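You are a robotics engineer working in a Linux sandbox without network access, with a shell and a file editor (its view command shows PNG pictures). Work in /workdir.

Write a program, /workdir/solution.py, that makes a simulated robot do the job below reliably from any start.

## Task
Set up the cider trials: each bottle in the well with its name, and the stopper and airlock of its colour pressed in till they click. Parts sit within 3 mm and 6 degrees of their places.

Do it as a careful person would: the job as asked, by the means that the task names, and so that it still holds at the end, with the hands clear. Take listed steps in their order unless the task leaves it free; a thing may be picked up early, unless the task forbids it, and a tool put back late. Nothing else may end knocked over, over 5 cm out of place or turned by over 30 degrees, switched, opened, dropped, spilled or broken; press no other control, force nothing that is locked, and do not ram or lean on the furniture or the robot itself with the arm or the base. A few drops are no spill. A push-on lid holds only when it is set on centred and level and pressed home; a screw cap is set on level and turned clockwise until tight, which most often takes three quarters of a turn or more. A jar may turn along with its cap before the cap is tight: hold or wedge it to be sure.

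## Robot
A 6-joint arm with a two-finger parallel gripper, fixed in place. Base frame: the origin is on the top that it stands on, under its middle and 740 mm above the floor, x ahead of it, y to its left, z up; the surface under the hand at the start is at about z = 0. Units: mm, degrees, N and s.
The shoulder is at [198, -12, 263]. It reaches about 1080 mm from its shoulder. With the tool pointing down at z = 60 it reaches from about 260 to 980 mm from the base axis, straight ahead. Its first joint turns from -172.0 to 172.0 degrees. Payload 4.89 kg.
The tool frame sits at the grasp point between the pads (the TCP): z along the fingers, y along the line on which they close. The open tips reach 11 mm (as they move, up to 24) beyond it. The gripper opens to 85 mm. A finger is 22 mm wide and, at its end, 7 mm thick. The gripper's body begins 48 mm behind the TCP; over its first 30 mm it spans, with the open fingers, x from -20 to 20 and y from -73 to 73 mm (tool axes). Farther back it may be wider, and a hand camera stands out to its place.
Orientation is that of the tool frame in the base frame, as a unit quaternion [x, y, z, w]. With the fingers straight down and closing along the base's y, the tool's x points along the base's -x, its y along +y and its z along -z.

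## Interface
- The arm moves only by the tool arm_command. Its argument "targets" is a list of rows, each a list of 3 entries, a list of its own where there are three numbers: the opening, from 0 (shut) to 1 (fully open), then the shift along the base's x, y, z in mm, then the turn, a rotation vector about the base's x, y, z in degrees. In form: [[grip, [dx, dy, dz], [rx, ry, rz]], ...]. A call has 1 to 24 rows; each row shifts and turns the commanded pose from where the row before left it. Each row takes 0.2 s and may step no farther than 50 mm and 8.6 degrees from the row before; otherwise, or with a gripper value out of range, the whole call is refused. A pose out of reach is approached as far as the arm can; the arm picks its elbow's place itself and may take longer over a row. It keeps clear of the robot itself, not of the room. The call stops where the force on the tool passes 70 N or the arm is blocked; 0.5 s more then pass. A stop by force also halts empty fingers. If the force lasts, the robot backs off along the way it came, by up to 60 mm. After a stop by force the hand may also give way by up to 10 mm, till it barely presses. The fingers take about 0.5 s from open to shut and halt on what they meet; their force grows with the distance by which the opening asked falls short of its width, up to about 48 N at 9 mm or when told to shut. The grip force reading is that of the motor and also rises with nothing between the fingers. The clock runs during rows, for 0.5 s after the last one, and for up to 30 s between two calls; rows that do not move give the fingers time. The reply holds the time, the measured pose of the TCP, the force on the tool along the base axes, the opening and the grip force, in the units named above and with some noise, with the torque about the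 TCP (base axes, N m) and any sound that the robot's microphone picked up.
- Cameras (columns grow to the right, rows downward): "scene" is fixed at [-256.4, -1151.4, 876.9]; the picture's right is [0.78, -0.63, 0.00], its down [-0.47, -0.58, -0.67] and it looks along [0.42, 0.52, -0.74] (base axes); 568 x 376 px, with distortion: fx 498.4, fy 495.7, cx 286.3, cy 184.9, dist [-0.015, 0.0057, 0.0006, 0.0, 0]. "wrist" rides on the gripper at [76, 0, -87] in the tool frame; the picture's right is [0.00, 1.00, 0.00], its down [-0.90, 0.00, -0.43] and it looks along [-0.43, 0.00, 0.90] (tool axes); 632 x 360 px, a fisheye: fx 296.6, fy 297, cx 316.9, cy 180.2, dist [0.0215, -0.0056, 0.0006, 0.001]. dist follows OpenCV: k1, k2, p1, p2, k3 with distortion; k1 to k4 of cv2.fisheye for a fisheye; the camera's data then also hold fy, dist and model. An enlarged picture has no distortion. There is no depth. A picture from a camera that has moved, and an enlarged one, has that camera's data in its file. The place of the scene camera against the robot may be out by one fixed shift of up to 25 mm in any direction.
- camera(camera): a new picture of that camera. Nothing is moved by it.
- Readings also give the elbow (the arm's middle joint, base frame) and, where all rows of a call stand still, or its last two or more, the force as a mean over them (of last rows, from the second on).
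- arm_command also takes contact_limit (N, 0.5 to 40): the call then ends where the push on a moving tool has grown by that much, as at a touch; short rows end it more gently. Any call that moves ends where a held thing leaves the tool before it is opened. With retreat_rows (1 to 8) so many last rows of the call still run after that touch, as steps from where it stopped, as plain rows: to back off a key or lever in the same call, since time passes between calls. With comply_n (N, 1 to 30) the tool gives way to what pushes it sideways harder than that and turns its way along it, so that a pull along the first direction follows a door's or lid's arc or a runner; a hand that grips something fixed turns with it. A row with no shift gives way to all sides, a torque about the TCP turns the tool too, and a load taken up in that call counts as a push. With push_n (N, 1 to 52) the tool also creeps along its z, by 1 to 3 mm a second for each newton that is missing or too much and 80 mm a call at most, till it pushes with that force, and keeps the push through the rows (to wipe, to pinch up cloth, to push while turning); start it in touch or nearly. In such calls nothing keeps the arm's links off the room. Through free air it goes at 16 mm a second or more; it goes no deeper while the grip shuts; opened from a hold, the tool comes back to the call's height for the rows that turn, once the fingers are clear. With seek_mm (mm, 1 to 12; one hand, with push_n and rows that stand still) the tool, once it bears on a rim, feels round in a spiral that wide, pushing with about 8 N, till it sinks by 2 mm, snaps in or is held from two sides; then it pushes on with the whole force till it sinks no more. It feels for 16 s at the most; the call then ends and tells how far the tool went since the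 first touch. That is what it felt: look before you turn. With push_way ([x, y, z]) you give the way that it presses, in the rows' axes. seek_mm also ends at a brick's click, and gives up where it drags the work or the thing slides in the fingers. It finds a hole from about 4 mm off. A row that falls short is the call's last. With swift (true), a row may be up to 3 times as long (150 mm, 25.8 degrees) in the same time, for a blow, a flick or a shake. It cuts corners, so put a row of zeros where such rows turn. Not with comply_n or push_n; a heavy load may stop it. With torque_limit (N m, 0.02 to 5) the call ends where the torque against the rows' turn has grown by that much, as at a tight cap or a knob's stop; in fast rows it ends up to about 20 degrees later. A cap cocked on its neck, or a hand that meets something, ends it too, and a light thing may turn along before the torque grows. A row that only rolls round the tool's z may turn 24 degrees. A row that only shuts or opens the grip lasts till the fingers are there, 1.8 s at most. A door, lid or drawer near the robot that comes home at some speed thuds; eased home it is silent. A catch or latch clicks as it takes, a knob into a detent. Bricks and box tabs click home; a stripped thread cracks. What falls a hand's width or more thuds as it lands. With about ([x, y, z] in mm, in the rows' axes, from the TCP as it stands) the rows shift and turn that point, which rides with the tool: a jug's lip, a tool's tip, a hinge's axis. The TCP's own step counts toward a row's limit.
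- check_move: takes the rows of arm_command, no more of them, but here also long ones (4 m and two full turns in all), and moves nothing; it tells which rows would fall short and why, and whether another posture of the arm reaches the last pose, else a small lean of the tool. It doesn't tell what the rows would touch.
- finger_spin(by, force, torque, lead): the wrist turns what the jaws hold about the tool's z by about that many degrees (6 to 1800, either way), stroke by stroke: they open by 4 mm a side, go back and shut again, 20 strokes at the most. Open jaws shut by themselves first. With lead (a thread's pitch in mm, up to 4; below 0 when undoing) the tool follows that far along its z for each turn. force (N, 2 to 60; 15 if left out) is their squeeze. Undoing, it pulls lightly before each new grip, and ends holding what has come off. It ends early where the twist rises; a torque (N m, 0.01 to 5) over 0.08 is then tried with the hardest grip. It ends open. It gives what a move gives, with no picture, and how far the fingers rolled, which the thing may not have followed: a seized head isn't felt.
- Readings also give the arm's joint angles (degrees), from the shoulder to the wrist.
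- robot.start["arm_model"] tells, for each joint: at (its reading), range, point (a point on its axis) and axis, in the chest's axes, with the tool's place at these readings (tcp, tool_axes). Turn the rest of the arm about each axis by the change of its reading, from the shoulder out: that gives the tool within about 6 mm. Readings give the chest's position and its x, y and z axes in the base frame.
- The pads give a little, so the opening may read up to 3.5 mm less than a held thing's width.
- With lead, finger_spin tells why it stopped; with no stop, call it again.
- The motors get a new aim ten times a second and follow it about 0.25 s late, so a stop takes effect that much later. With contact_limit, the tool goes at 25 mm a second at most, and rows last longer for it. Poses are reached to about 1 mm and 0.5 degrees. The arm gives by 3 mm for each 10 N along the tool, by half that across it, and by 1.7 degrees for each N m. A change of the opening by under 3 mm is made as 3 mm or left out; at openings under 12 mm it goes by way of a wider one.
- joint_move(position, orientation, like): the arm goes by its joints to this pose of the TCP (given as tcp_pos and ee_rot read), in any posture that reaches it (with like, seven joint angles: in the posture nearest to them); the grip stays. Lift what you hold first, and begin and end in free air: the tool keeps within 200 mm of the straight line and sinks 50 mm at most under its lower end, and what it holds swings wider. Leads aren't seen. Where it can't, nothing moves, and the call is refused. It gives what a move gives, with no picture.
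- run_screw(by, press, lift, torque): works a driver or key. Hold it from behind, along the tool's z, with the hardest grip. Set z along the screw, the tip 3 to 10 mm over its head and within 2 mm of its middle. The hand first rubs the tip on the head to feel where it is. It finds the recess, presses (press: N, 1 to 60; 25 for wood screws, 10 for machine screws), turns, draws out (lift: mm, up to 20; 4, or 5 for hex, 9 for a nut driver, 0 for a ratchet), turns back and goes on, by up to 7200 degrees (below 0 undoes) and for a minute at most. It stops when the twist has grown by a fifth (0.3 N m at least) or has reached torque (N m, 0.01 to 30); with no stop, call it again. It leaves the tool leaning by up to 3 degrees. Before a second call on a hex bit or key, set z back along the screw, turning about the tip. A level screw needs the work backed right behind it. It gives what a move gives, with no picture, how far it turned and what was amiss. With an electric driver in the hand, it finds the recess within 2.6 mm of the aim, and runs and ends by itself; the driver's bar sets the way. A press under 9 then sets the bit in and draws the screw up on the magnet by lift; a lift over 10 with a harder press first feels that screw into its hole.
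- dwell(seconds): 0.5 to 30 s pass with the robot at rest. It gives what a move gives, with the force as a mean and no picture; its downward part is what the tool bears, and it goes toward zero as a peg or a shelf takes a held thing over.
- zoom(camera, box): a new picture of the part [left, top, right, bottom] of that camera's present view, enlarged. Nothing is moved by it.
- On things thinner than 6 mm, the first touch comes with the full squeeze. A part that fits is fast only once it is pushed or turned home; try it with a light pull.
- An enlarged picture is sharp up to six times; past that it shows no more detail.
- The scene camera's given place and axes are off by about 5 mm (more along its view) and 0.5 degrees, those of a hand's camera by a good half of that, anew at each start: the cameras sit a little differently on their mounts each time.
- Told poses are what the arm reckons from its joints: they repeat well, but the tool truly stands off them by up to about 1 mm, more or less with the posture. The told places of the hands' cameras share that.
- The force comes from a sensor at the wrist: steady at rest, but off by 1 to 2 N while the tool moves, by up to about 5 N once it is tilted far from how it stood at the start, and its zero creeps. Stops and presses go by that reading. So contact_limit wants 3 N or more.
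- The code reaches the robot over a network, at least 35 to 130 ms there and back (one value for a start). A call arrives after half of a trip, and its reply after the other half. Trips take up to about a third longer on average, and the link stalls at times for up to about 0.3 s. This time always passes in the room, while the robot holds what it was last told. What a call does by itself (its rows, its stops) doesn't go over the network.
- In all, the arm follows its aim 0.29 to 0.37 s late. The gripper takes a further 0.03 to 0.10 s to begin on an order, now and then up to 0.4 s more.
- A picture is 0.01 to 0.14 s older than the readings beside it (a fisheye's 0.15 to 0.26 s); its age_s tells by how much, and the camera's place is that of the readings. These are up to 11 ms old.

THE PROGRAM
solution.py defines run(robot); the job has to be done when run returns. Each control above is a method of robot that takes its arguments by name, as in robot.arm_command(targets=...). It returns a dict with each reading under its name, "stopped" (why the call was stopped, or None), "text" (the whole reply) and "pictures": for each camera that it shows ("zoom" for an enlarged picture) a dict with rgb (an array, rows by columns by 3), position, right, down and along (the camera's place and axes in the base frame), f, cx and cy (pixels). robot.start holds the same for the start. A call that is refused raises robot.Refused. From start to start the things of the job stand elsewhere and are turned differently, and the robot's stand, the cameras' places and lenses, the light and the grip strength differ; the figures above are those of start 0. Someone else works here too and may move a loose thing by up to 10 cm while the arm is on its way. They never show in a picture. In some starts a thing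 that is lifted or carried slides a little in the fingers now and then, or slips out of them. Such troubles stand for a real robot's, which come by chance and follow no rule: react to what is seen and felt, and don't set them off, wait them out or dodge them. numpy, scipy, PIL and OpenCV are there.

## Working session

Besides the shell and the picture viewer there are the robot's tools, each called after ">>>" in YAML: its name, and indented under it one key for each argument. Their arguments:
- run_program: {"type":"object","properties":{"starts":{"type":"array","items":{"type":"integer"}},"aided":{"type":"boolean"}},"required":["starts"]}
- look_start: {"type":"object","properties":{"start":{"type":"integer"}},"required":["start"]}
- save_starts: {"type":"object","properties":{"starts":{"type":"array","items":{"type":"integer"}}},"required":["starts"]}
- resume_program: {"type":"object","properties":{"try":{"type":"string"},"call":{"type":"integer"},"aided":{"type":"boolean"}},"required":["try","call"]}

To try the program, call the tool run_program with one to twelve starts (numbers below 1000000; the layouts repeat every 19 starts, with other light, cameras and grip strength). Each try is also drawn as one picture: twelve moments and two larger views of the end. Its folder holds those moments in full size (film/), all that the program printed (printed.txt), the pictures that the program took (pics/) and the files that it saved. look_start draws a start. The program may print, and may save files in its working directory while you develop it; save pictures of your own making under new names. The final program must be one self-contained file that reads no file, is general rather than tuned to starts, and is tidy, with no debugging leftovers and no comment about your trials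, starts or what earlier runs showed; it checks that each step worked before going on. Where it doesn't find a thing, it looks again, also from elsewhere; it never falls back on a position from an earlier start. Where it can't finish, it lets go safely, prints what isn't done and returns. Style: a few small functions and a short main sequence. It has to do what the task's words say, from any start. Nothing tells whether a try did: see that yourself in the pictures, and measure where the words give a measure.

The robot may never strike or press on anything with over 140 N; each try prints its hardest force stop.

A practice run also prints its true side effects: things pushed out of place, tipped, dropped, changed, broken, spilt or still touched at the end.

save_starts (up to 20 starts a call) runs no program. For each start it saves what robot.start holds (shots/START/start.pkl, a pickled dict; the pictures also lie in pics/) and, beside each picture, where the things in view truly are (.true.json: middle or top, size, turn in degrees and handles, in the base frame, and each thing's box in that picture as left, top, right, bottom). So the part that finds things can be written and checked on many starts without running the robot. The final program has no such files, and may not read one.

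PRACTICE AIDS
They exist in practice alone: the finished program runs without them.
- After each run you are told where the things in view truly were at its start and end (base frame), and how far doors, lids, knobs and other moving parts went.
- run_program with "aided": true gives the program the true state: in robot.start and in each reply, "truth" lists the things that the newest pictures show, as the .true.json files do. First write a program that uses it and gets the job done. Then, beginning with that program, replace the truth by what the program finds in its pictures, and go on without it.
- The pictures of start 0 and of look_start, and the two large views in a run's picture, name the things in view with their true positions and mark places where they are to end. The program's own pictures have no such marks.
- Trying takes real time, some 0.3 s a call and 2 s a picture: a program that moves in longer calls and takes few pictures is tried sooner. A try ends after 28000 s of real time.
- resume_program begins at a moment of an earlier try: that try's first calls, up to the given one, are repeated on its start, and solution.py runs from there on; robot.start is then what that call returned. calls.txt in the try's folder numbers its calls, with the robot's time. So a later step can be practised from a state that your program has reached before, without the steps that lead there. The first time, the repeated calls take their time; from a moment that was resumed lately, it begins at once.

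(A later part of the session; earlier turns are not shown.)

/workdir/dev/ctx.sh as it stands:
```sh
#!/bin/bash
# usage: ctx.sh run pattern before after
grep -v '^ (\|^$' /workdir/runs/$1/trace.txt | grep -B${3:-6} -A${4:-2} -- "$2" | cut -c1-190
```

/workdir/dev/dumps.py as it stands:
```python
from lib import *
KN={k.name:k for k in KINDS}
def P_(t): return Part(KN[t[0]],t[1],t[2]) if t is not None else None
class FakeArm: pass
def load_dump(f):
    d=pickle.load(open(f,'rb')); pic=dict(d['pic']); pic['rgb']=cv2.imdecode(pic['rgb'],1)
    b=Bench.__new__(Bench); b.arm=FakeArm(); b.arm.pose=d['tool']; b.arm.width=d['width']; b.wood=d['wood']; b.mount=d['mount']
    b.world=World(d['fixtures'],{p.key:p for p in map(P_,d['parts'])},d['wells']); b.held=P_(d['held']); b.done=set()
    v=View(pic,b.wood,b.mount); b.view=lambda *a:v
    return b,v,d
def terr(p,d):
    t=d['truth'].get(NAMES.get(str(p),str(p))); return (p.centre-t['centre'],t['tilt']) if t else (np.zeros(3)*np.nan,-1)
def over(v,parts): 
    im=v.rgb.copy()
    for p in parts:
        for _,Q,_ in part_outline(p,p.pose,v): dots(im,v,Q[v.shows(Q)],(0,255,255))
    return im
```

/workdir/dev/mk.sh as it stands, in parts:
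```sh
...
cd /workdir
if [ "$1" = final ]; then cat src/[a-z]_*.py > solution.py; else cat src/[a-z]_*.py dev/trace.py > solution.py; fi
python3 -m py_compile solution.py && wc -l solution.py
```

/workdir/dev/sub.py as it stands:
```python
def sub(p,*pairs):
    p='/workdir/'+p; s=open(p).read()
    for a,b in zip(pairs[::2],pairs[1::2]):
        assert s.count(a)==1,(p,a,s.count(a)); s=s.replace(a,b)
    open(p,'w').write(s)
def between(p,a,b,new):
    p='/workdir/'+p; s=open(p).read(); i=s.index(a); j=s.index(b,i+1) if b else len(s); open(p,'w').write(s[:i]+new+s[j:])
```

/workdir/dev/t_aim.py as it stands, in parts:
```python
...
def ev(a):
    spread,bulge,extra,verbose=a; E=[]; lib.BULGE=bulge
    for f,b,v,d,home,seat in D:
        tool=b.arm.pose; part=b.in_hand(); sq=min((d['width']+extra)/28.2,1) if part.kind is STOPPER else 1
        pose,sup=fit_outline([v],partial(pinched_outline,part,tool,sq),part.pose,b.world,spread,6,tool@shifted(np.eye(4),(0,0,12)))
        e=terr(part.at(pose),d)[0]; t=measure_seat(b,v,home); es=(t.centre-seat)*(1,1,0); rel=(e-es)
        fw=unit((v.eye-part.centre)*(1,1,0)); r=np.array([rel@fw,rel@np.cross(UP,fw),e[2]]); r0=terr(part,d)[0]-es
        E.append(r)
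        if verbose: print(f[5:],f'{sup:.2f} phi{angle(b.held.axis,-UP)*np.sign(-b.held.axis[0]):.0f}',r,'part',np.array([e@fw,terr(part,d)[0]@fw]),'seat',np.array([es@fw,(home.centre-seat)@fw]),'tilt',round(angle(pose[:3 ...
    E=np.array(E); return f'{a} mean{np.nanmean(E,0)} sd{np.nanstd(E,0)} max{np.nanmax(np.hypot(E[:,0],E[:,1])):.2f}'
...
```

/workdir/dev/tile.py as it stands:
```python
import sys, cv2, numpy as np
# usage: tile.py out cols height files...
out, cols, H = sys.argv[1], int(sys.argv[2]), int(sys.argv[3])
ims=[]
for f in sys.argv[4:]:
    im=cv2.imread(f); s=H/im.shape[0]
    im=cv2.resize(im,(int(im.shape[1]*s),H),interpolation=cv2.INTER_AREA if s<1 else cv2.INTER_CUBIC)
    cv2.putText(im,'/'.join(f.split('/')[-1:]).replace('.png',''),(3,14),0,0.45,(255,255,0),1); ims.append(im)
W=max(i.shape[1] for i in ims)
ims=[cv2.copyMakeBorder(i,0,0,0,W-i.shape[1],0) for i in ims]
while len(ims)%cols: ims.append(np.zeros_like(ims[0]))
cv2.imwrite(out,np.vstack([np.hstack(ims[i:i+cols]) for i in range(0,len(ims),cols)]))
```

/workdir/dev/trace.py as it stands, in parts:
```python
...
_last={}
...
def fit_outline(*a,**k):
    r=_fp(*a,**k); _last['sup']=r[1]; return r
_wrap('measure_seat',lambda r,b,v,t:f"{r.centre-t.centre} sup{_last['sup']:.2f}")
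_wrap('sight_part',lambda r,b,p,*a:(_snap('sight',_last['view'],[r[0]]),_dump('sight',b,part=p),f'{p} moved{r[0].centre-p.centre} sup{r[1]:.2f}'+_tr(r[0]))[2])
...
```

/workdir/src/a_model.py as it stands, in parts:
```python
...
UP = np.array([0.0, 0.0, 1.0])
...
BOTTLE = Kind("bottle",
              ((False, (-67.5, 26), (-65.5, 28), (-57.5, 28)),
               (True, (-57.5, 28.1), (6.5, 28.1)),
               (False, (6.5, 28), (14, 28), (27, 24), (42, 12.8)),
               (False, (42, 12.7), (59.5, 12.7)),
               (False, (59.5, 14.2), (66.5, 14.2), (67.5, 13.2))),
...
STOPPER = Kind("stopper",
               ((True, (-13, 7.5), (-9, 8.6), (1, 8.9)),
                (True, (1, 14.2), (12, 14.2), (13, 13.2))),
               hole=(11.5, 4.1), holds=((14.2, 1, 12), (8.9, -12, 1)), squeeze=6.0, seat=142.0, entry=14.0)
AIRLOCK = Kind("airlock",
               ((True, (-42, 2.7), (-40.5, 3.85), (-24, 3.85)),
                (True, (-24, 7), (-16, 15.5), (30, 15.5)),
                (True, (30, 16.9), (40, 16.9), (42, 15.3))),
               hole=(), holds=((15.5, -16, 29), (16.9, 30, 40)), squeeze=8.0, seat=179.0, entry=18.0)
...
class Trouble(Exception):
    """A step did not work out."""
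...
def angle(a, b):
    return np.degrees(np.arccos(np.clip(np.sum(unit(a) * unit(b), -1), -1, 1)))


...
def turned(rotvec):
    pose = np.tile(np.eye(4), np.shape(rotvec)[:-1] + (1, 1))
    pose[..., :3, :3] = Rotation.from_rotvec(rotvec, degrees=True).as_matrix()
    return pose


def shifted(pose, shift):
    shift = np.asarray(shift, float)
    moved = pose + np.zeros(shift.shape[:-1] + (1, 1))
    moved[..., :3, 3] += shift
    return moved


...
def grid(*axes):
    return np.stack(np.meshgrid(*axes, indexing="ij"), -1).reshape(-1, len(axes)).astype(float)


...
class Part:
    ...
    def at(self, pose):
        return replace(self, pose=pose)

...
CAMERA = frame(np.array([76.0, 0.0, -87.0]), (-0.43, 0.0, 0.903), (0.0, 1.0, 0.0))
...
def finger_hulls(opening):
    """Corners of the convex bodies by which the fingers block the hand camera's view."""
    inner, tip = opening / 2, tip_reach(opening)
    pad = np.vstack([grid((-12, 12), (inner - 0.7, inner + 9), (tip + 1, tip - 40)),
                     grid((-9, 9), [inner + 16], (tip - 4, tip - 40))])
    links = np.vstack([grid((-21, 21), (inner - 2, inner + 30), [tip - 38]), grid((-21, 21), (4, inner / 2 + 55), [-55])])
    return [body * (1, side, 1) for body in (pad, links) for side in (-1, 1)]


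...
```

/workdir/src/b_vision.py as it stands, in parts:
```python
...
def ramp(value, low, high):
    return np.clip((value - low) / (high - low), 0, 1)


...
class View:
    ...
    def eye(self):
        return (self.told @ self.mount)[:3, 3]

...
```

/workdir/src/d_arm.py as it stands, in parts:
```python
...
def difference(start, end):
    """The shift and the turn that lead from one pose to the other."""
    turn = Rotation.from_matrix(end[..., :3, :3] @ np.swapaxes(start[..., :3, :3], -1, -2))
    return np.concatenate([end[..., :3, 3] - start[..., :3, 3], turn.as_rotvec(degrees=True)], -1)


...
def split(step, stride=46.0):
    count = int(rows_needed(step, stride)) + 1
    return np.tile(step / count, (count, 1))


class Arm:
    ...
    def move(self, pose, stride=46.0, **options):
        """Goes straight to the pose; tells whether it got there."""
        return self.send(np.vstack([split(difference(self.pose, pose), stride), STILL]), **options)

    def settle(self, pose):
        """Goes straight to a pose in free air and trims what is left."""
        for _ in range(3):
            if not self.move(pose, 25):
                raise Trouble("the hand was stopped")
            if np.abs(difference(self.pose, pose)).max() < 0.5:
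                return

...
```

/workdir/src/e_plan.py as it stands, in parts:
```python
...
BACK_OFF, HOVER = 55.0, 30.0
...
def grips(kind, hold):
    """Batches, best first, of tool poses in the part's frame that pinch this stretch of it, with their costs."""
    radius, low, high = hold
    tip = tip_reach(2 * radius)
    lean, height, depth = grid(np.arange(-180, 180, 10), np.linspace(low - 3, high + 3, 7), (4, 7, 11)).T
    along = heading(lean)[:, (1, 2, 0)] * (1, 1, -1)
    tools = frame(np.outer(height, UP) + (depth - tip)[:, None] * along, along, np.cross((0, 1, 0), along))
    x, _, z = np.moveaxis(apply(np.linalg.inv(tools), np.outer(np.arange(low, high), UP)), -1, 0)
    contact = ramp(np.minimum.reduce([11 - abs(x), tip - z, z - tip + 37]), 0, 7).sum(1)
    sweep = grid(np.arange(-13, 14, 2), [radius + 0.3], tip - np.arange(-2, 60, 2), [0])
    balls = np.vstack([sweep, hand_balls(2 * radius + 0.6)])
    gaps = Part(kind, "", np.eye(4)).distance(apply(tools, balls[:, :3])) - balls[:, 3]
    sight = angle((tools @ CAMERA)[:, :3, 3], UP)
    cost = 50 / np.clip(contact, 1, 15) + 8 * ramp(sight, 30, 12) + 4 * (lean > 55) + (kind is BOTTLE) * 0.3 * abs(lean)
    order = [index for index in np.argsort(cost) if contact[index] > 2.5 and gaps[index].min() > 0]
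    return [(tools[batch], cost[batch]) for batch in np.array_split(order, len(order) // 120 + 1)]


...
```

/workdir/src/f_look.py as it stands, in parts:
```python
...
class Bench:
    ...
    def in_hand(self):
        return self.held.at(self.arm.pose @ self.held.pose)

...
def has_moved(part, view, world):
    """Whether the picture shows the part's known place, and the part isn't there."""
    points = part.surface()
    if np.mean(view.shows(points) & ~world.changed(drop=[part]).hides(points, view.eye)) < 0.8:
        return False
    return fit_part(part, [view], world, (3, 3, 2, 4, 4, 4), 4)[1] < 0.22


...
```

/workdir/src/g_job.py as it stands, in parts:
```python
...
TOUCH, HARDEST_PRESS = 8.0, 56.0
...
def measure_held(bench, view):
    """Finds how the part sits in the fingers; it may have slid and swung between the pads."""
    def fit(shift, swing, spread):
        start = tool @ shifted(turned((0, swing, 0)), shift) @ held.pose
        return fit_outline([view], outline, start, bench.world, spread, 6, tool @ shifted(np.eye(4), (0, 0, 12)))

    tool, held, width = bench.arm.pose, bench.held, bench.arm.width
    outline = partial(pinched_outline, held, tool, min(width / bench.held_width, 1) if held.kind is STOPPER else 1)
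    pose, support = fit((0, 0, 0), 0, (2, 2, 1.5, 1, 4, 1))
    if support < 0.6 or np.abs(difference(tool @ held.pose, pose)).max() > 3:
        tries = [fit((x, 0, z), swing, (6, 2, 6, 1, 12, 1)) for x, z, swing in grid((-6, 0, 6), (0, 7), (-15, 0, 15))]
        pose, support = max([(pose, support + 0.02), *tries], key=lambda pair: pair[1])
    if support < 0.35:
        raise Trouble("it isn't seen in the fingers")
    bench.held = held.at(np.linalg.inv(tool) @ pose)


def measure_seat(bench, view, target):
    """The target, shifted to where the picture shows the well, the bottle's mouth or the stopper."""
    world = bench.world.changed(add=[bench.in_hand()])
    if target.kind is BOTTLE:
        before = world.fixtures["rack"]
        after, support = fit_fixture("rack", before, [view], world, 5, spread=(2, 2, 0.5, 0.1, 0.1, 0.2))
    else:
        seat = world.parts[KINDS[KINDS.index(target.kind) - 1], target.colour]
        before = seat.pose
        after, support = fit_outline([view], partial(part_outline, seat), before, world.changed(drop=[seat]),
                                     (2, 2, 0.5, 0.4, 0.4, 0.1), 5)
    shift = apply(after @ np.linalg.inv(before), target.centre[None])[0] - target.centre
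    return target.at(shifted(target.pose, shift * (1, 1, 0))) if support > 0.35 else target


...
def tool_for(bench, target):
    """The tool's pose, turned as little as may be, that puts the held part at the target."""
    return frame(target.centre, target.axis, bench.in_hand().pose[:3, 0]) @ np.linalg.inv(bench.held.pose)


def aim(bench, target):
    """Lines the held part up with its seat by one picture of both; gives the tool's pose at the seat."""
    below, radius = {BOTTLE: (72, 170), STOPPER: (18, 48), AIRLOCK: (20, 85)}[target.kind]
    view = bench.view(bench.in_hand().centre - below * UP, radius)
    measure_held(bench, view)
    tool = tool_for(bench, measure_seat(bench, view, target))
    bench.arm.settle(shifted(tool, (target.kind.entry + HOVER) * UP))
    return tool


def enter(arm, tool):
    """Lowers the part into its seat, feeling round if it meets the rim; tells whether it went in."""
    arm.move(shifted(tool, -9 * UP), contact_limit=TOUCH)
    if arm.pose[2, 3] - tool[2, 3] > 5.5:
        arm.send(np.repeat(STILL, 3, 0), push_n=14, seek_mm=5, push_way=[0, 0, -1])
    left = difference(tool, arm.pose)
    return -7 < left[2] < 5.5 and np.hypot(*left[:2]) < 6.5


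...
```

```bash
cd /workdir && cat > dev/summ.py <<'E'
import sys,re,glob
for f in sorted(sum([glob.glob(f'/workdir/runs/{a}/trace.txt') for a in sys.argv[1:]],[])):
    L=open(f).read().split('\n'); print('==',f.split('/')[-2],'snaps',sum('snap' in l and 'cmd' in l for l in L),'Fsnap',[round(float(re.search(r'F \[.*?, .*?, (.*?)\]',l).group(1))) for l in L if ' snap' in l and 'cmd' in l])
    for l in L:
        m=re.search(r'sup(\d\.\d+)',l); e=re.search(r'err\[(.*?)\]',l); bad=False
        if e: bad=max(abs(float(x)) for x in e.group(1).split())>4.5
        fp=re.search(r'find_part \w+ \w+ (\d\.\d+)',l)
        h=re.search(r'held \[(.*?)\]',l)
        if (re.search(r'leant|out of reach|TROUBLE.*|seek_mm|blocked|thud|done=False|NONE|ASIDE|has_moved.*True|press_from|Traceback|Error|enter False|insert False',l) and not re.search(r'(install|insert) TROUBLE',l)) or (m and float(m.group(1))<.5 and 'has_moved' not in l) or bad or (fp and float(fp.group(1))<.55) or (h and max(abs(float(x)) for x in h.group(1).split())>4):
            print('  ',l.replace("'push_n': 14, 'seek_mm': 5, 'push_way': [0, 0, -1]",'SEEK').replace('the tool went since the first touch','went').replace('stopped in row 3: it sank and bears again, or is held from two sides','SANK')[:170])
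E
python3 dev/summ.py '018*'; tail -n 6 runs/018_start0/trace.txt
```

```text
== 018_start0 snaps 6 Fsnap [28, 23, -1, 25, -1, 33]
   [21 33s] find_part green bottle 0.49 err[-0.4 -0.3 -0.5] tilt0/0 (3.1s)
   [150 264s] best_transfer red stopper c34 w28+16 phi40 tilt24 ASIDE 
   [163 292s] install red stopper done=False
== 018_start10 snaps 6 Fsnap [14, 25, 21, 29, 22, -2]
   [21 36s] find_part red bottle 0.47 err[ 0.4  3.4 -0.5] tilt0/0 
   [21 36s] find_part yellow bottle 0.52 err[-1.2  0.4 -0.5] tilt0/0 
   [21 36s] find_part green bottle 0.48 err[-0.8  0.9 -0.5] tilt0/0 
   [201 374s] best_transfer yellow airlock NONE 
   [201 374s] best_transfer yellow airlock c42 w31+6 phi-90 tilt48 ASIDE 
   [218 408s] install yellow airlock done=False
   [233 439s]   held [-4.5 -2.  22.8  0.1 14.1  0.1] sup0.49 w34.0 g28.2  err[-12.7  15.2 -10.8] tilt14/2
   [237 447s] enter False left[ 0.  -0.  -9.5] F[-2.8 -0.9  0.2] 
   [240 450s]   held [ -3.8  -0.   -4.2   0.  -10.1  -0. ] sup0.44 w34.0 g28.2  err[ -7.5   9.2 -16.5] tilt10/14
   [240 450s] measure_seat [0. 0. 0.] sup0.09 
   [242 456s] enter False left[-0.5 -0.1 -9.3] F[-3.4 -2.7  0. ] 
   [245 459s]   held [-1.3 -0.1 -4.5  0.  -4.7 -0. ] sup0.14 w34.0 g29.1  err[ -7.    6.9 -13.5] tilt5/6
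   [262 479s]     cmd {} [221.0, -332.3, 225.1] F [-3.9, -1.6, 0.0] w 49.6 0.1 thud  
   [263 481s] insert False (3.2s)
   [263 481s] install red airlock done=False
   [296 536s] find_part red airlock 0.13 err[-329.3   57.7  170.2] tilt34/89 
== 018_start15 snaps 6 Fsnap [21, 23, 31, 30, -3, -1]
   [21 36s] find_part red bottle 0.50 err[ 1.3  1.8 -0.5] tilt0/0 
   [21 36s] find_part yellow bottle 0.49 err[-0.5  0.6 -0.5] tilt0/0 
   [21 36s] find_part red airlock 0.66 err[-0.3 -0.4 -6. ] tilt0/0 
   [63 136s] sight_part yellow bottle moved[ 0.5 -0.5 -1.6] sup0.49 err[ 0.4  0.2 -3. ] tilt0/0 
   [132 255s] measure_seat [ 0.3 -0.4  0. ] sup0.47 
   [251 448s] sight_part green airlock moved[ 0.9  0.3 -0.1] sup0.47 err[-0.6  1.  -0.9] tilt0/0 
== 018_start3 snaps 6 Fsnap [-1, 29, -1, -3, 20, 18]
   [21 38s] find_part red bottle 0.45 err[-1.4 -0.6 -0.5] tilt0/0 
   [21 38s] find_part yellow bottle 0.52 err[ 0.1  0.2 -0.5] tilt0/0 
   [21 38s] find_part green bottle 0.51 err[-2.8 -0.5 -0.5] tilt0/0 
   [50 109s]   has_moved yellow airlock True 0.21  err[-1.5 -0.5 -0. ] tilt88/89
   [61 128s] find_part red bottle 0.44 err[-1.3 -1.1 -0.5] tilt0/0 
   [110 238s] best_transfer green stopper c33 w28+16 phi40 tilt24 ASIDE (3.4s)
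   [126 272s] install green stopper done=False
   [140 299s] measure_seat [0.1 1.7 0. ] sup0.49 
   [230 443s] sight_part yellow airlock moved[6.3 8.4 0.2] sup0.06 err[ 26.8 -66.9   1. ] tilt93/89 
   [230 443s] pick TROUBLE it is no longer where it was
   [235 448s]   has_moved yellow airlock True 0.01  err[ 20.5 -75.3   0.8] tilt90/89
   [304 575s] sight_part green airlock moved[ 0.3  1.2 -0.1] sup0.49 err[-0.7 -0.7 -0.6] tilt0/0 
== 018_start5 snaps 6 Fsnap [28, -1, 23, 22, 18, -4]
   [21 36s] find_part red bottle 0.49 err[-1.4 -0.7 -0.5] tilt0/0 
   [21 36s] find_part yellow bottle 0.48 err[-0.2 -0.6 -0.5] tilt0/0 
   [21 36s] find_part green bottle 0.51 err[-0.4 -0.8 -0.5] tilt0/0 
   [132 252s] measure_seat [0. 0. 0.] sup0.33 
   [234 422s] measure_seat [0. 0. 0.] sup0.00 
   [244 441s] sight_part red airlock moved[-0.8  0.6 -0.4] sup0.49 err[-0.9  0.4 -0.4] tilt0/0 
== 018_start7 snaps 6 Fsnap [23, -3, -1, 34, 10, 29]
   [21 35s] find_part red bottle 0.45 err[-2.6  0.2 -0.5] tilt0/0 
   [21 35s] find_part yellow bottle 0.52 err[-2.   0.9 -0.5] tilt0/0 
   [21 35s] find_part green bottle 0.51 err[-0.4  2.5 -0.5] tilt0/0 
   [126 241s] measure_seat [ 0.7 -0.   0. ] sup0.44 
   [162 305s] sight_part green airlock moved[-3.6 -2.1 -0. ] sup0.03 err[35.4 43.4  0.2] tilt89/89 
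   [162 305s] pick TROUBLE it is no longer where it was
   [167 309s]   has_moved green airlock True 0.03  err[38.9 45.5  0.3] tilt89/89
   [221 407s] measure_seat [0. 0. 0.] sup0.00 
   [226 431s]     cmd {SEEK} [139.8, -470.7, 206.1] F [-6.1, 0.6, 15.2] w 31.6 38.1   went: [5.3, -1.5, 0.9]
   [226 431s] enter False left[ 5.4 -1.8 18.3] F[-4.3 -0.9 15.3] 
   [229 433s] measure_seat [0. 0. 0.] sup0.00 
   [232 454s]     cmd {SEEK} [135.0, -464.9, 206.3] F [-5.4, -2.9, 15.7] w 31.6 38.1   went: [1.4, 4.5, 1.1]
   [232 454s] enter False left[ 1.2  4.5 18.9] F[-4.2 -1.5 15.4] 
   [235 457s] measure_seat [0. 0. 0.] sup0.00 
   [238 470s]     cmd {SEEK} [136.3, -467.8, 187.3] F [-4.0, -0.8, 9.7] w 31.6 38.0 snap SANK went: [3.1, 1.6, -17.8]
[266 476s] install red airlock done=True
 (5.0s)
[268 481s] sight_part red airlock moved[ 1.5  1.4 -0.1] sup0.52 err[-0.2  0.5 -0.3] tilt0/0 
[269 481s] sight_part yellow airlock moved[1.2 1.2 0.1] sup0.66 err[-1.4  0.2 -0.1] tilt0/0 
[270 481s] sight_part green airlock moved[ 1.8  0.6 -0.2] sup0.51 err[-0.8 -0.3 -0.4] tilt0/0 
[270 481s] check_rack 9 
```

View /workdir/runs/018_start10/film.png

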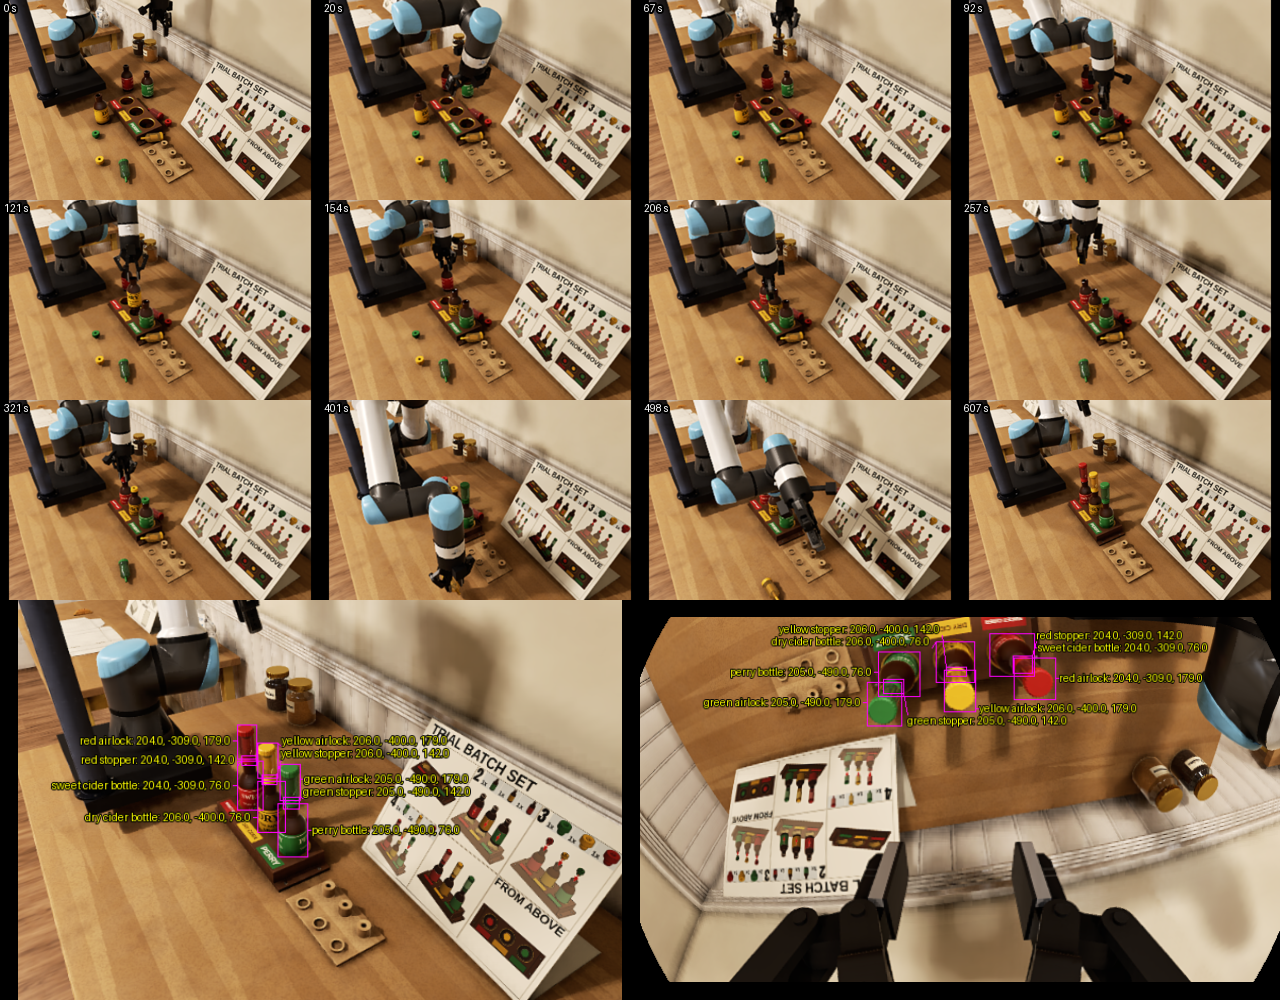

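```bash
cd /workdir && dev/ctx.sh 018_start10 '^\[233 .*held' 6 0; dev/ctx.sh 018_start7 '^\[221 .*held' 6 3;  dev/ctx.sh 018_start5 '^\[234 .*held' 6 3 | grep best; ls runs/018_start10/v2[23]*; python3 dev/tile.py dev/t.png 3 450 runs/018_start10/v22[0-9]_sight.jpg runs/018_start10/v233_held.jpg runs/018_start10/v240_held.jpg runs/018_start7/v221_held.jpg runs/018_start7/v229_held.jpg runs/018_start5/v234_held.jpg; grep -h "best_transfer.*airlock" runs/018*/trace.txt | cut -d' ' -f6- | tr '\n' '|'
```

```text
[223 415s] find_part red airlock 0.82 err[-2.6  1.1  1. ] tilt90/89 
[223 415s] best_transfer red airlock c50 w34+6 phi-70 tilt25 
[226 424s] sight_part red airlock moved[ 0.6 -1.5 -0.3] sup0.70 err[-1.9 -0.4  0.7] tilt89/89 
[228 429s]     cmd {'contact_limit': 8.0} [288.6, -466.4, 34.9] F [-1.6, 0.2, 0.7] w 39.4 0.1   
[230 432s] pick w34.0 g28.6 F[-0.9 -0.5 -0.4] 
[232 439s] hover c11 
[233 439s]   held [-4.5 -2.  22.8  0.1 14.1  0.1] sup0.49 w34.0 g28.2  err[-12.7  15.2 -10.8] tilt14/2
[210 383s] find_part red airlock 0.88 err[-2.6  1.1  0.4] tilt89/89 
[210 383s] best_transfer red airlock c36 w31+16 phi-110 tilt22 
[213 390s] sight_part red airlock moved[ 1.2  1.  -0.4] sup0.92 err[-1.4  2.1 -0.1] tilt90/89 
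[216 396s]     cmd {'contact_limit': 8.0} [234.6, -711.2, 34.4] F [-2.2, -0.2, 0.8] w 47.2 0.1   
[218 400s] pick w31.6 g38.1 F[-1.7 -0.1 -0.2] 
[220 407s] hover c18 
[221 407s]   held [-2.4 -1.9  1.9  0.4  0.6 -0.9] sup0.79 w31.6 g38.1  err[ 0.1  2.8 -1.7] tilt1/1
[221 407s] measure_seat [0. 0. 0.] sup0.00 
[225 413s]     cmd {'contact_limit': 8.0} [134.6, -469.6, 205.3] F [-3.3, -0.5, 9.1] w 31.6 37.9  stopped in row 2: TOUCH 
[226 431s]     cmd {'push_n': 14, 'seek_mm': 5, 'push_way': [0, 0, -1]} [139.8, -470.7, 206.1] F [-6.1, 0.6, 15.2] w 31.6 38.1   the tool went since the first touch: [5.3, -1.5, 0.9]
[224 399s] best_transfer red airlock c35 w31+16 phi-110 tilt23 
runs/018_start10/v226_sight.jpg
runs/018_start10/v233_held.jpg
c28 w31+16 phi-90 tilt7 |c36 w31+16 phi-90 tilt17 |c35 w34+16 phi50 tilt39 |c27 w31+16 phi-90 tilt3 |NONE |c42 w31+6 phi-90 tilt48 ASIDE |c50 w34+6 phi-70 tilt25 |c36 w31+16 phi40 tilt49 |c44 w31+16 phi-80 tilt20 |c28 w31+16 phi-90 tilt3 |c34 w31+16 phi-90 tilt6 |c25 w31+16 phi40 tilt40 |c28 w31+16 phi-80 tilt10 |c30 w31+16 phi-90 tilt2 |c27 w31+16 phi-90 tilt7 |c30 w31+16 phi-90 tilt8 |c27 w31+16 phi-90 tilt7 |c42 w31+16 phi100 tilt11 |c35 w31+16 phi-110 tilt23 |c29 w31+16 phi-90 tilt4 |c26 w31+16 phi-90 tilt2 |c36 w31+16 phi-110 tilt22 |c27 w31+16 phi-90 tilt0 |
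```

View /workdir/dev/t.png

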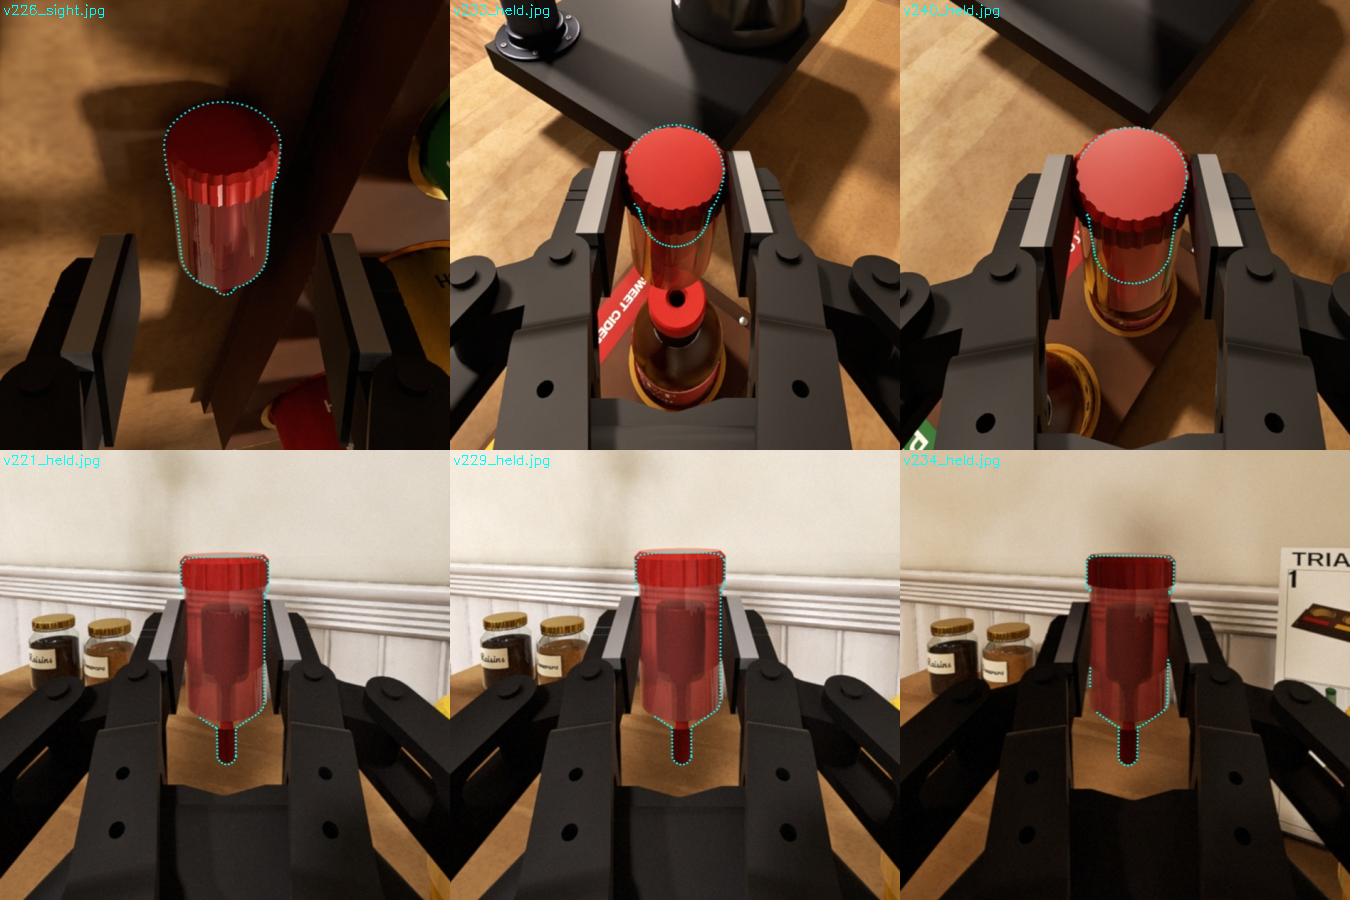

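```bash
cd /workdir && export PYTHONPATH=dev:$PYTHONPATH OPENBLAS_NUM_THREADS=1; cat > dev/t_wide.py <<'E'
from dumps import *
def one(f):
    b,v,d=load_dump(f); tool=b.arm.pose; held=b.held; w=d['width']
    span=min((2*r for r,_,_ in held.kind.holds),key=lambda s:abs(s-w-3))
    outline=partial(pinched_outline,held,tool,min(w/span,1) if held.kind is STOPPER else 1)
    def fit(shift,swing,spread):
        start = tool @ shifted(turned((0, swing, 0)), shift) @ held.pose
        return fit_outline([v], outline, start, b.world, spread, 6, tool @ shifted(np.eye(4), (0, 0, 12)))
    pose,sup=fit((0,0,0),0,(2,2,1.5,1,4,1))
    D=lambda p:difference(held.pose,np.linalg.inv(tool)@p)
    if sup>=.6 and np.abs(D(pose)).max()<3: return
    tries=[fit((x,0,z),s,(6,2,6,1,12,1)) for x,z,s in grid((-6,0,6),(0,7),(-15,0,15))]
    p2,s2=max(tries,key=lambda p:p[1]); E=lambda p:terr(held.at(p),d)[0].round(1)
    sight=angle(v.eye-b.in_hand().centre,b.in_hand().axis)
    print(f[5:-9],held.kind.name,f'sight{sight:.0f} e0',E(tool@held.pose),f'narrow {sup:.2f}',E(pose),f'wide {s2:.2f}',E(p2),D(p2)[[0,2,4]].round(),'tilt',terr(held,d)[1],round(angle(p2[:3,2],UP)),flush=True)
from multiprocessing import Pool
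Pool(2).map(one,sorted(sum([glob.glob(f'runs/{a}/d*_held.pkl') for a in sys.argv[1:]],[])))
E
python3 dev/t_wide.py '01[4-8]*'; python3 dev/t_aim.py airlock | grep "^018\|mean" | cut -c1-70
```

```text
016_start13/d177 stopper sight141 e0 [0.3 0.4 2. ] narrow 0.57 [ 1.2 -0.7  0.1] wide 0.62 [-0.2 -0.7 -1.3] [ 0.  3. -1.] tilt 89 89
016_start13/d216 airlock sight83 e0 [0.1 0.2 0.6] narrow 0.80 [ 0.6 -0.2  0.4] wide 0.82 [ 0.3 -2.1 -0.7] [-0.  3. -5.] tilt 5 5
016_start0/d055 bottle sight47 e0 [-0.5 -2.2 -0. ] narrow 0.57 [-1.5 -1.1  3.5] wide 0.55 [-4.  -6.2 -3.9] [-2.  6.  5.] tilt 1 5
016_start16/d059 bottle sight33 e0 [ 1.9 -1.  -0.8] narrow 0.58 [-0.7 -1.9 -2. ] wide 0.61 [-2.3  0.6 -5.8] [ 5.  4. 15.] tilt 0 15
016_start2/d328 airlock sight104 e0 [ 4.2 -0.9  5.5] narrow 0.84 [ 2.5 -0.7 -0.3] wide 0.88 [ 0.2 -0.3 -0.6] [4. 6. 0.] tilt 0 0
016_start2/d274 airlock sight77 e0 [0.4 5.2 4.2] narrow 0.71 [1.6 5.8 2.2] wide 0.86 [-0.5 -3.3 -2.3] [-2. 10.  9.] tilt 9 9
016_start3/d182 stopper sight103 e0 [ 1.7 -1.1 -7.1] narrow 0.64 [-1.3 -1.4 -1.4] wide 0.78 [-0.7 -1.2  0.2] [-0. -8. 16.] tilt 111 106
018_start0/d057 bottle sight47 e0 [-0.1 -1.9 -0.3] narrow 0.54 [-1.3 -1.3  2.4] wide 0.56 [-3.5 -5.7 -4. ] [-2.  6.  5.] tilt 1 5
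018_start10/d078 bottle sight28 e0 [ 0.3 -1.1  0.5] narrow 0.62 [-2.1  1.3 -0.4] wide 0.64 [-2.6  1.9  5.6] [ 4. -5. -3.] tilt 0 3
018_start10/d233 airlock sight26 e0 [0.8 0.5 1.2] narrow 0.35 [-3.2  2.9  1.7] wide 0.49 [-12.7  15.2 -10.8] [-5. 23. 14.] tilt 2 14
018_start10/d055 bottle sight41 e0 [-0.3 -0.4  0.2] narrow 0.60 [-2.5 -1.6 -1.3] wide 0.58 [-3.  -2.2 -2.1] [-2.  3.  3.] tilt 0 3
018_start10/d240 airlock sight16 e0 [-10.9  13.7 -15.7] narrow 0.53 [-10.1  13.1 -16.2] wide 0.75 [ -7.5   9.2 -16.5] [ -4.  -4. -10.] tilt 14 10
018_start10/d245 airlock sight24 e0 [ -9.8  10.7 -14.1] narrow 0.51 [-10.8  10.9 -13.7] wide 0.71 [ -7.    6.9 -13.5] [-1. -5. -5.] tilt 6 5
018_start15/d221 airlock sight54 e0 [-0.2  0.5 -2.5] narrow 0.82 [-0.4  1.8  0.7] wide 0.82 [-0.5  1.7  0.8] [ 3.  0. -4.] tilt 3 4
018_start7/d056 bottle sight32 e0 [-2.4 -1.1 -1.1] narrow 0.56 [-3.   0.2 -1.4] wide 0.59 [-3.1  0.1 -1.9] [1. 1. 2.] tilt 0 2
018_start0/d201_held.pkl 0.73 phi-90 [-0.05  0.04  0.79] part [0.7  0.
018_start0/d231_held.pkl 0.84 phi-90 [-0.58 -0.27  0.13] part [0.72 0.
018_start0/d251_held.pkl 0.76 phi50 [ 0.87  0.32 -0.51] part [0.81 0.8
018_start10/d184_held.pkl 0.78 phi-90 [0.29 0.36 0.98] part [0.24 0.09
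018_start10/d233_held.pkl 0.35 phi-70 [-3.06  1.16  1.74] part [-4.25 
018_start10/d240_held.pkl 0.53 phi-56 [-15.18   0.93 -16.23] part [-16
018_start10/d245_held.pkl 0.51 phi-66 [-14.25   0.35 -13.71] part [-15
018_start10/d280_held.pkl 0.84 phi40 [ 0.59  0.66 -0.61] part [-0.4   
018_start10/d322_held.pkl 0.79 phi-80 [ 0.02 -0.03  0.18] part [-1.81 
018_start15/d193_held.pkl 0.72 phi-90 [ 1.73 -0.58  0.84] part [-0.21 
018_start15/d221_held.pkl 0.82 phi-90 [ 1.07 -0.58  0.71] part [-0.22 
018_start15/d242_held.pkl 0.71 phi40 [-0.67 -0.17 -1.9 ] part [ 0.37 -
018_start3/d214_held.pkl 0.65 phi-80 [-0.3  -0.06 -1.17] part [ 0.22 -
018_start3/d262_held.pkl 0.83 phi-90 [ 0.02 -0.38 -1.03] part [0.17 0.
018_start3/d289_held.pkl 0.85 phi-90 [ 0.29 -0.73 -0.99] part [0.04 0.
018_start5/d182_held.pkl 0.71 phi-90 [ 0.05 -0.51 -0.25] part [ 0.4  -
018_start5/d209_held.pkl 0.73 phi100 [-0.45  0.47 -1.16] part [0.75 0.
018_start5/d234_held.pkl 0.80 phi-110 [-1.36 -0.84 -0.75] part [-0.8  
018_start7/d193_held.pkl 0.85 phi-90 [ 0.69 -0.42  0.63] part [0.71 1.
018_start7/d221_held.pkl 0.79 phi-110 [-3.45 -0.83 -1.65] part [-1.08 
018_start7/d229_held.pkl 0.80 phi-109 [-3.48 -1.22 -1.19] part [-2.07 
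018_start7/d235_held.pkl 0.79 phi-110 [-3.8  -1.41 -0.82] part [-2.39 
018_start7/d256_held.pkl 0.80 phi-90 [-0.08  0.19 -0.36] part [ 0.01 -
((2, 2, 1.5, 1, 4, 1), 0.2, 0, True) mean[-1.08 -0.15 -0.98] sd[3.43 0
```

```bash
cd /workdir && export PYTHONPATH=dev:$PYTHONPATH OPENBLAS_NUM_THREADS=1; python3 - <<'E'
from sub import *
sub('src/a_model.py','''    return [body * (1, side, 1) for body in (pad, links) for side in (-1, 1)]''',
'''    palm = grid((-21, 21), (0, 30), (-47, -55))
    return [body * (1, side, 1) for body in (pad, links, palm) for side in (-1, 1)]''',
'by which the fingers block','by which the hand blocks',"the hand camera's view","its camera's view")
sub('src/e_plan.py','''    sight = angle((tools @ CAMERA)[:, :3, 3], UP)
    cost = 50 / np.clip(contact, 1, 15) + 8 * ramp(sight, 30, 12) + 4 * (lean > 55) + (kind is BOTTLE) * 0.3 * abs(lean)
''','''    end_on = ramp(angle((tools @ CAMERA)[:, :3, 3], UP) - 12 * (kind is AIRLOCK), 30, 12)
    seat_out_of_sight = (lean > 55) | (lean < -95)
    cost = 50 / np.clip(contact, 1, 15) + 8 * end_on + 3 * seat_out_of_sight + (kind is BOTTLE) * 0.3 * abs(lean)
''')
sub('src/g_job.py','''        pose, support = max([(pose, support + 0.02), *tries], key=lambda pair: pair[1])
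    if support < 0.35:
        raise Trouble("it isn't seen in the fingers")
    bench.held = held.at(np.linalg.inv(tool) @ pose)
''','''        slid = max(tries, key=lambda pair: pair[1])
        if slid[1] > max(0.55, 0.22 + 0.78 * support):
            pose, support = slid
    if support < 0.2 or bench.arm.grip < 3:
        raise Trouble("it isn't seen in the fingers")
    if support > 0.42:
        bench.held = held.at(np.linalg.inv(tool) @ pose)
''',
'''or the stopper."""''','''or the stopper; and how well."""''',
'''    return target.at(shifted(target.pose, shift * (1, 1, 0))) if support > 0.35 else target
''','''    return target.at(shifted(target.pose, shift * (1, 1, 0) * (support > 0.3))), support
''')
between('src/g_job.py','def aim(','def enter(','''def sight_seat(bench, target):
    """From one picture of the held part and its seat: the tool's pose at the seat, and how well that was seen."""
    below, radius = {BOTTLE: (72, 170), STOPPER: (18, 48), AIRLOCK: (20, 85)}[target.kind]
    view = bench.view(bench.in_hand().centre - below * UP, radius)
    measure_held(bench, view)
    seat, support = measure_seat(bench, view, target)
    return tool_for(bench, seat), support


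def aim(bench, target):
    """Lines the held part up with its seat, looking again from lower down if need be; gives the tool's pose there."""
    arm, entry = bench.arm, target.kind.entry
    tool, support = sight_seat(bench, target)
    arm.settle(shifted(tool, (entry + HOVER) * UP))
    if support < 0.5:
        arm.move(shifted(tool, (entry + 10) * UP), contact_limit=TOUCH)
        tool, _ = max((tool, support), sight_seat(bench, target), key=lambda pair: pair[1])
        arm.settle(shifted(tool, (entry + 12) * UP))
    return tool


''')
sub('dev/trace.py','''f"{r.centre-t.centre} sup{_last['sup']:.2f}"''','''f"{r[0].centre-t.centre} sup{r[1]:.2f}"''')
sub('dev/t_aim.py','t=measure_seat(b,v,home)','t=measure_seat(b,v,home)[0]')
E
dev/ctx.sh 018_start10 '^\[245 .*held' 0 24 | cut -c1-150; dev/ctx.sh 018_start10 '^\[296 .*red airlock 0.13' 3 8
```

```text
[245 459s]   held [-1.3 -0.1 -4.5  0.  -4.7 -0. ] sup0.14 w34.0 g29.1  err[ -7.    6.9 -13.5] tilt5/6
[245 459s] measure_seat [-0.4 -0.9  0. ] sup0.55 
[247 464s]     cmd {'contact_limit': 8.0} [221.1, -331.8, 236.6] F [-4.3, -2.0, 2.3] w 34.0 28.4  stopped in row 2: TOUCH 
[247 464s] enter True left[-0.3  0.4  4.9] F[-4.3 -2.   2.3] 
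[256 473s]     cmd {} [221.2, -333.1, 232.5] F [-5.2, -3.3, 43.7] w 34.0 44.6   
[257 474s]     cmd {} [221.1, -333.4, 230.8] F [-6.2, -4.1, 45.1] w 33.7 43.7   
[258 475s]     cmd {} [221.2, -333.4, 229.3] F [-6.1, -3.8, 46.4] w 33.7 44.1   
[259 476s]     cmd {} [221.4, -333.0, 226.9] F [-5.1, -3.5, 46.4] w 33.7 44.6   
[262 479s]     cmd {} [221.0, -332.3, 225.1] F [-3.9, -1.6, 0.0] w 49.6 0.1 thud  
[263 481s] insert False (3.2s)
[263 481s] install red airlock done=False
[268 488s] find_part yellow airlock 0.87 err[-1.8  0.1  0.4] tilt89/89 
[268 488s] best_transfer yellow airlock c36 w31+16 phi40 tilt49 
[272 501s] sight_part yellow airlock moved[0.4 0.3 0.5] sup0.89 err[-1.4  0.4  0.9] tilt89/89 
[276 507s]     cmd {'contact_limit': 8.0} [19.1, -706.8, 30.3] F [1.3, 0.7, 0.0] w 46.9 0.1   
[278 511s] pick w31.6 g37.1 F[ 0.4  0.8 -1.1] 
[279 517s] hover c13 
[280 517s]   held [-0.3 -0.8  0.9 -0.8 -0.7  0.7] sup0.84 w31.6 g36.1  err[-0.3  0.8 -0.6] tilt1/1
[280 517s] measure_seat [0.9 0.9 0. ] sup0.83 
[282 521s]     cmd {'contact_limit': 8.0} [217.5, -401.4, 193.4] F [-1.8, 1.0, 2.1] w 31.6 36.0  stopped in row 2: TOUCH 
[282 521s] enter True left[0.1 0.3 0.7] F[-1.8  1.   2.1] 
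[287 526s]     cmd {} [218.3, -402.5, 192.5] F [-4.4, 4.2, 22.4] w 31.6 46.7 snap  
[290 530s] insert True 
[291 530s] sight_part yellow airlock moved[ 3.8  0.6 -1.7] sup0.57 err[ 0.9  0.9 -1.7] tilt0/0 
[291 530s] install yellow airlock done=True
[290 530s] insert True 
[291 530s] sight_part yellow airlock moved[ 3.8  0.6 -1.7] sup0.57 err[ 0.9  0.9 -1.7] tilt0/0 
[291 530s] install yellow airlock done=True
[296 536s] find_part red airlock 0.13 err[-329.3   57.7  170.2] tilt34/89 
[306 551s] find_part red airlock 0.64 err[-3.6  0.8  1.8] tilt91/89 
[306 551s] survey  (4.9s)
[311 562s] find_part red airlock 0.88 err[-1.9  0.3  0.4] tilt89/89 
[311 562s] best_transfer red airlock c44 w31+16 phi-80 tilt20 
[315 576s] sight_part red airlock moved[-0.   0.2 -0.1] sup0.79 err[-2.   0.5  0.3] tilt89/89 
[317 580s]     cmd {'contact_limit': 8.0} [530.7, -389.1, 35.0] F [-1.4, -0.7, -0.1] w 47.3 0.1   
[319 584s] pick w31.6 g37.1 F[-1.  -0.2 -0.9] 
[321 592s] hover c18 
```

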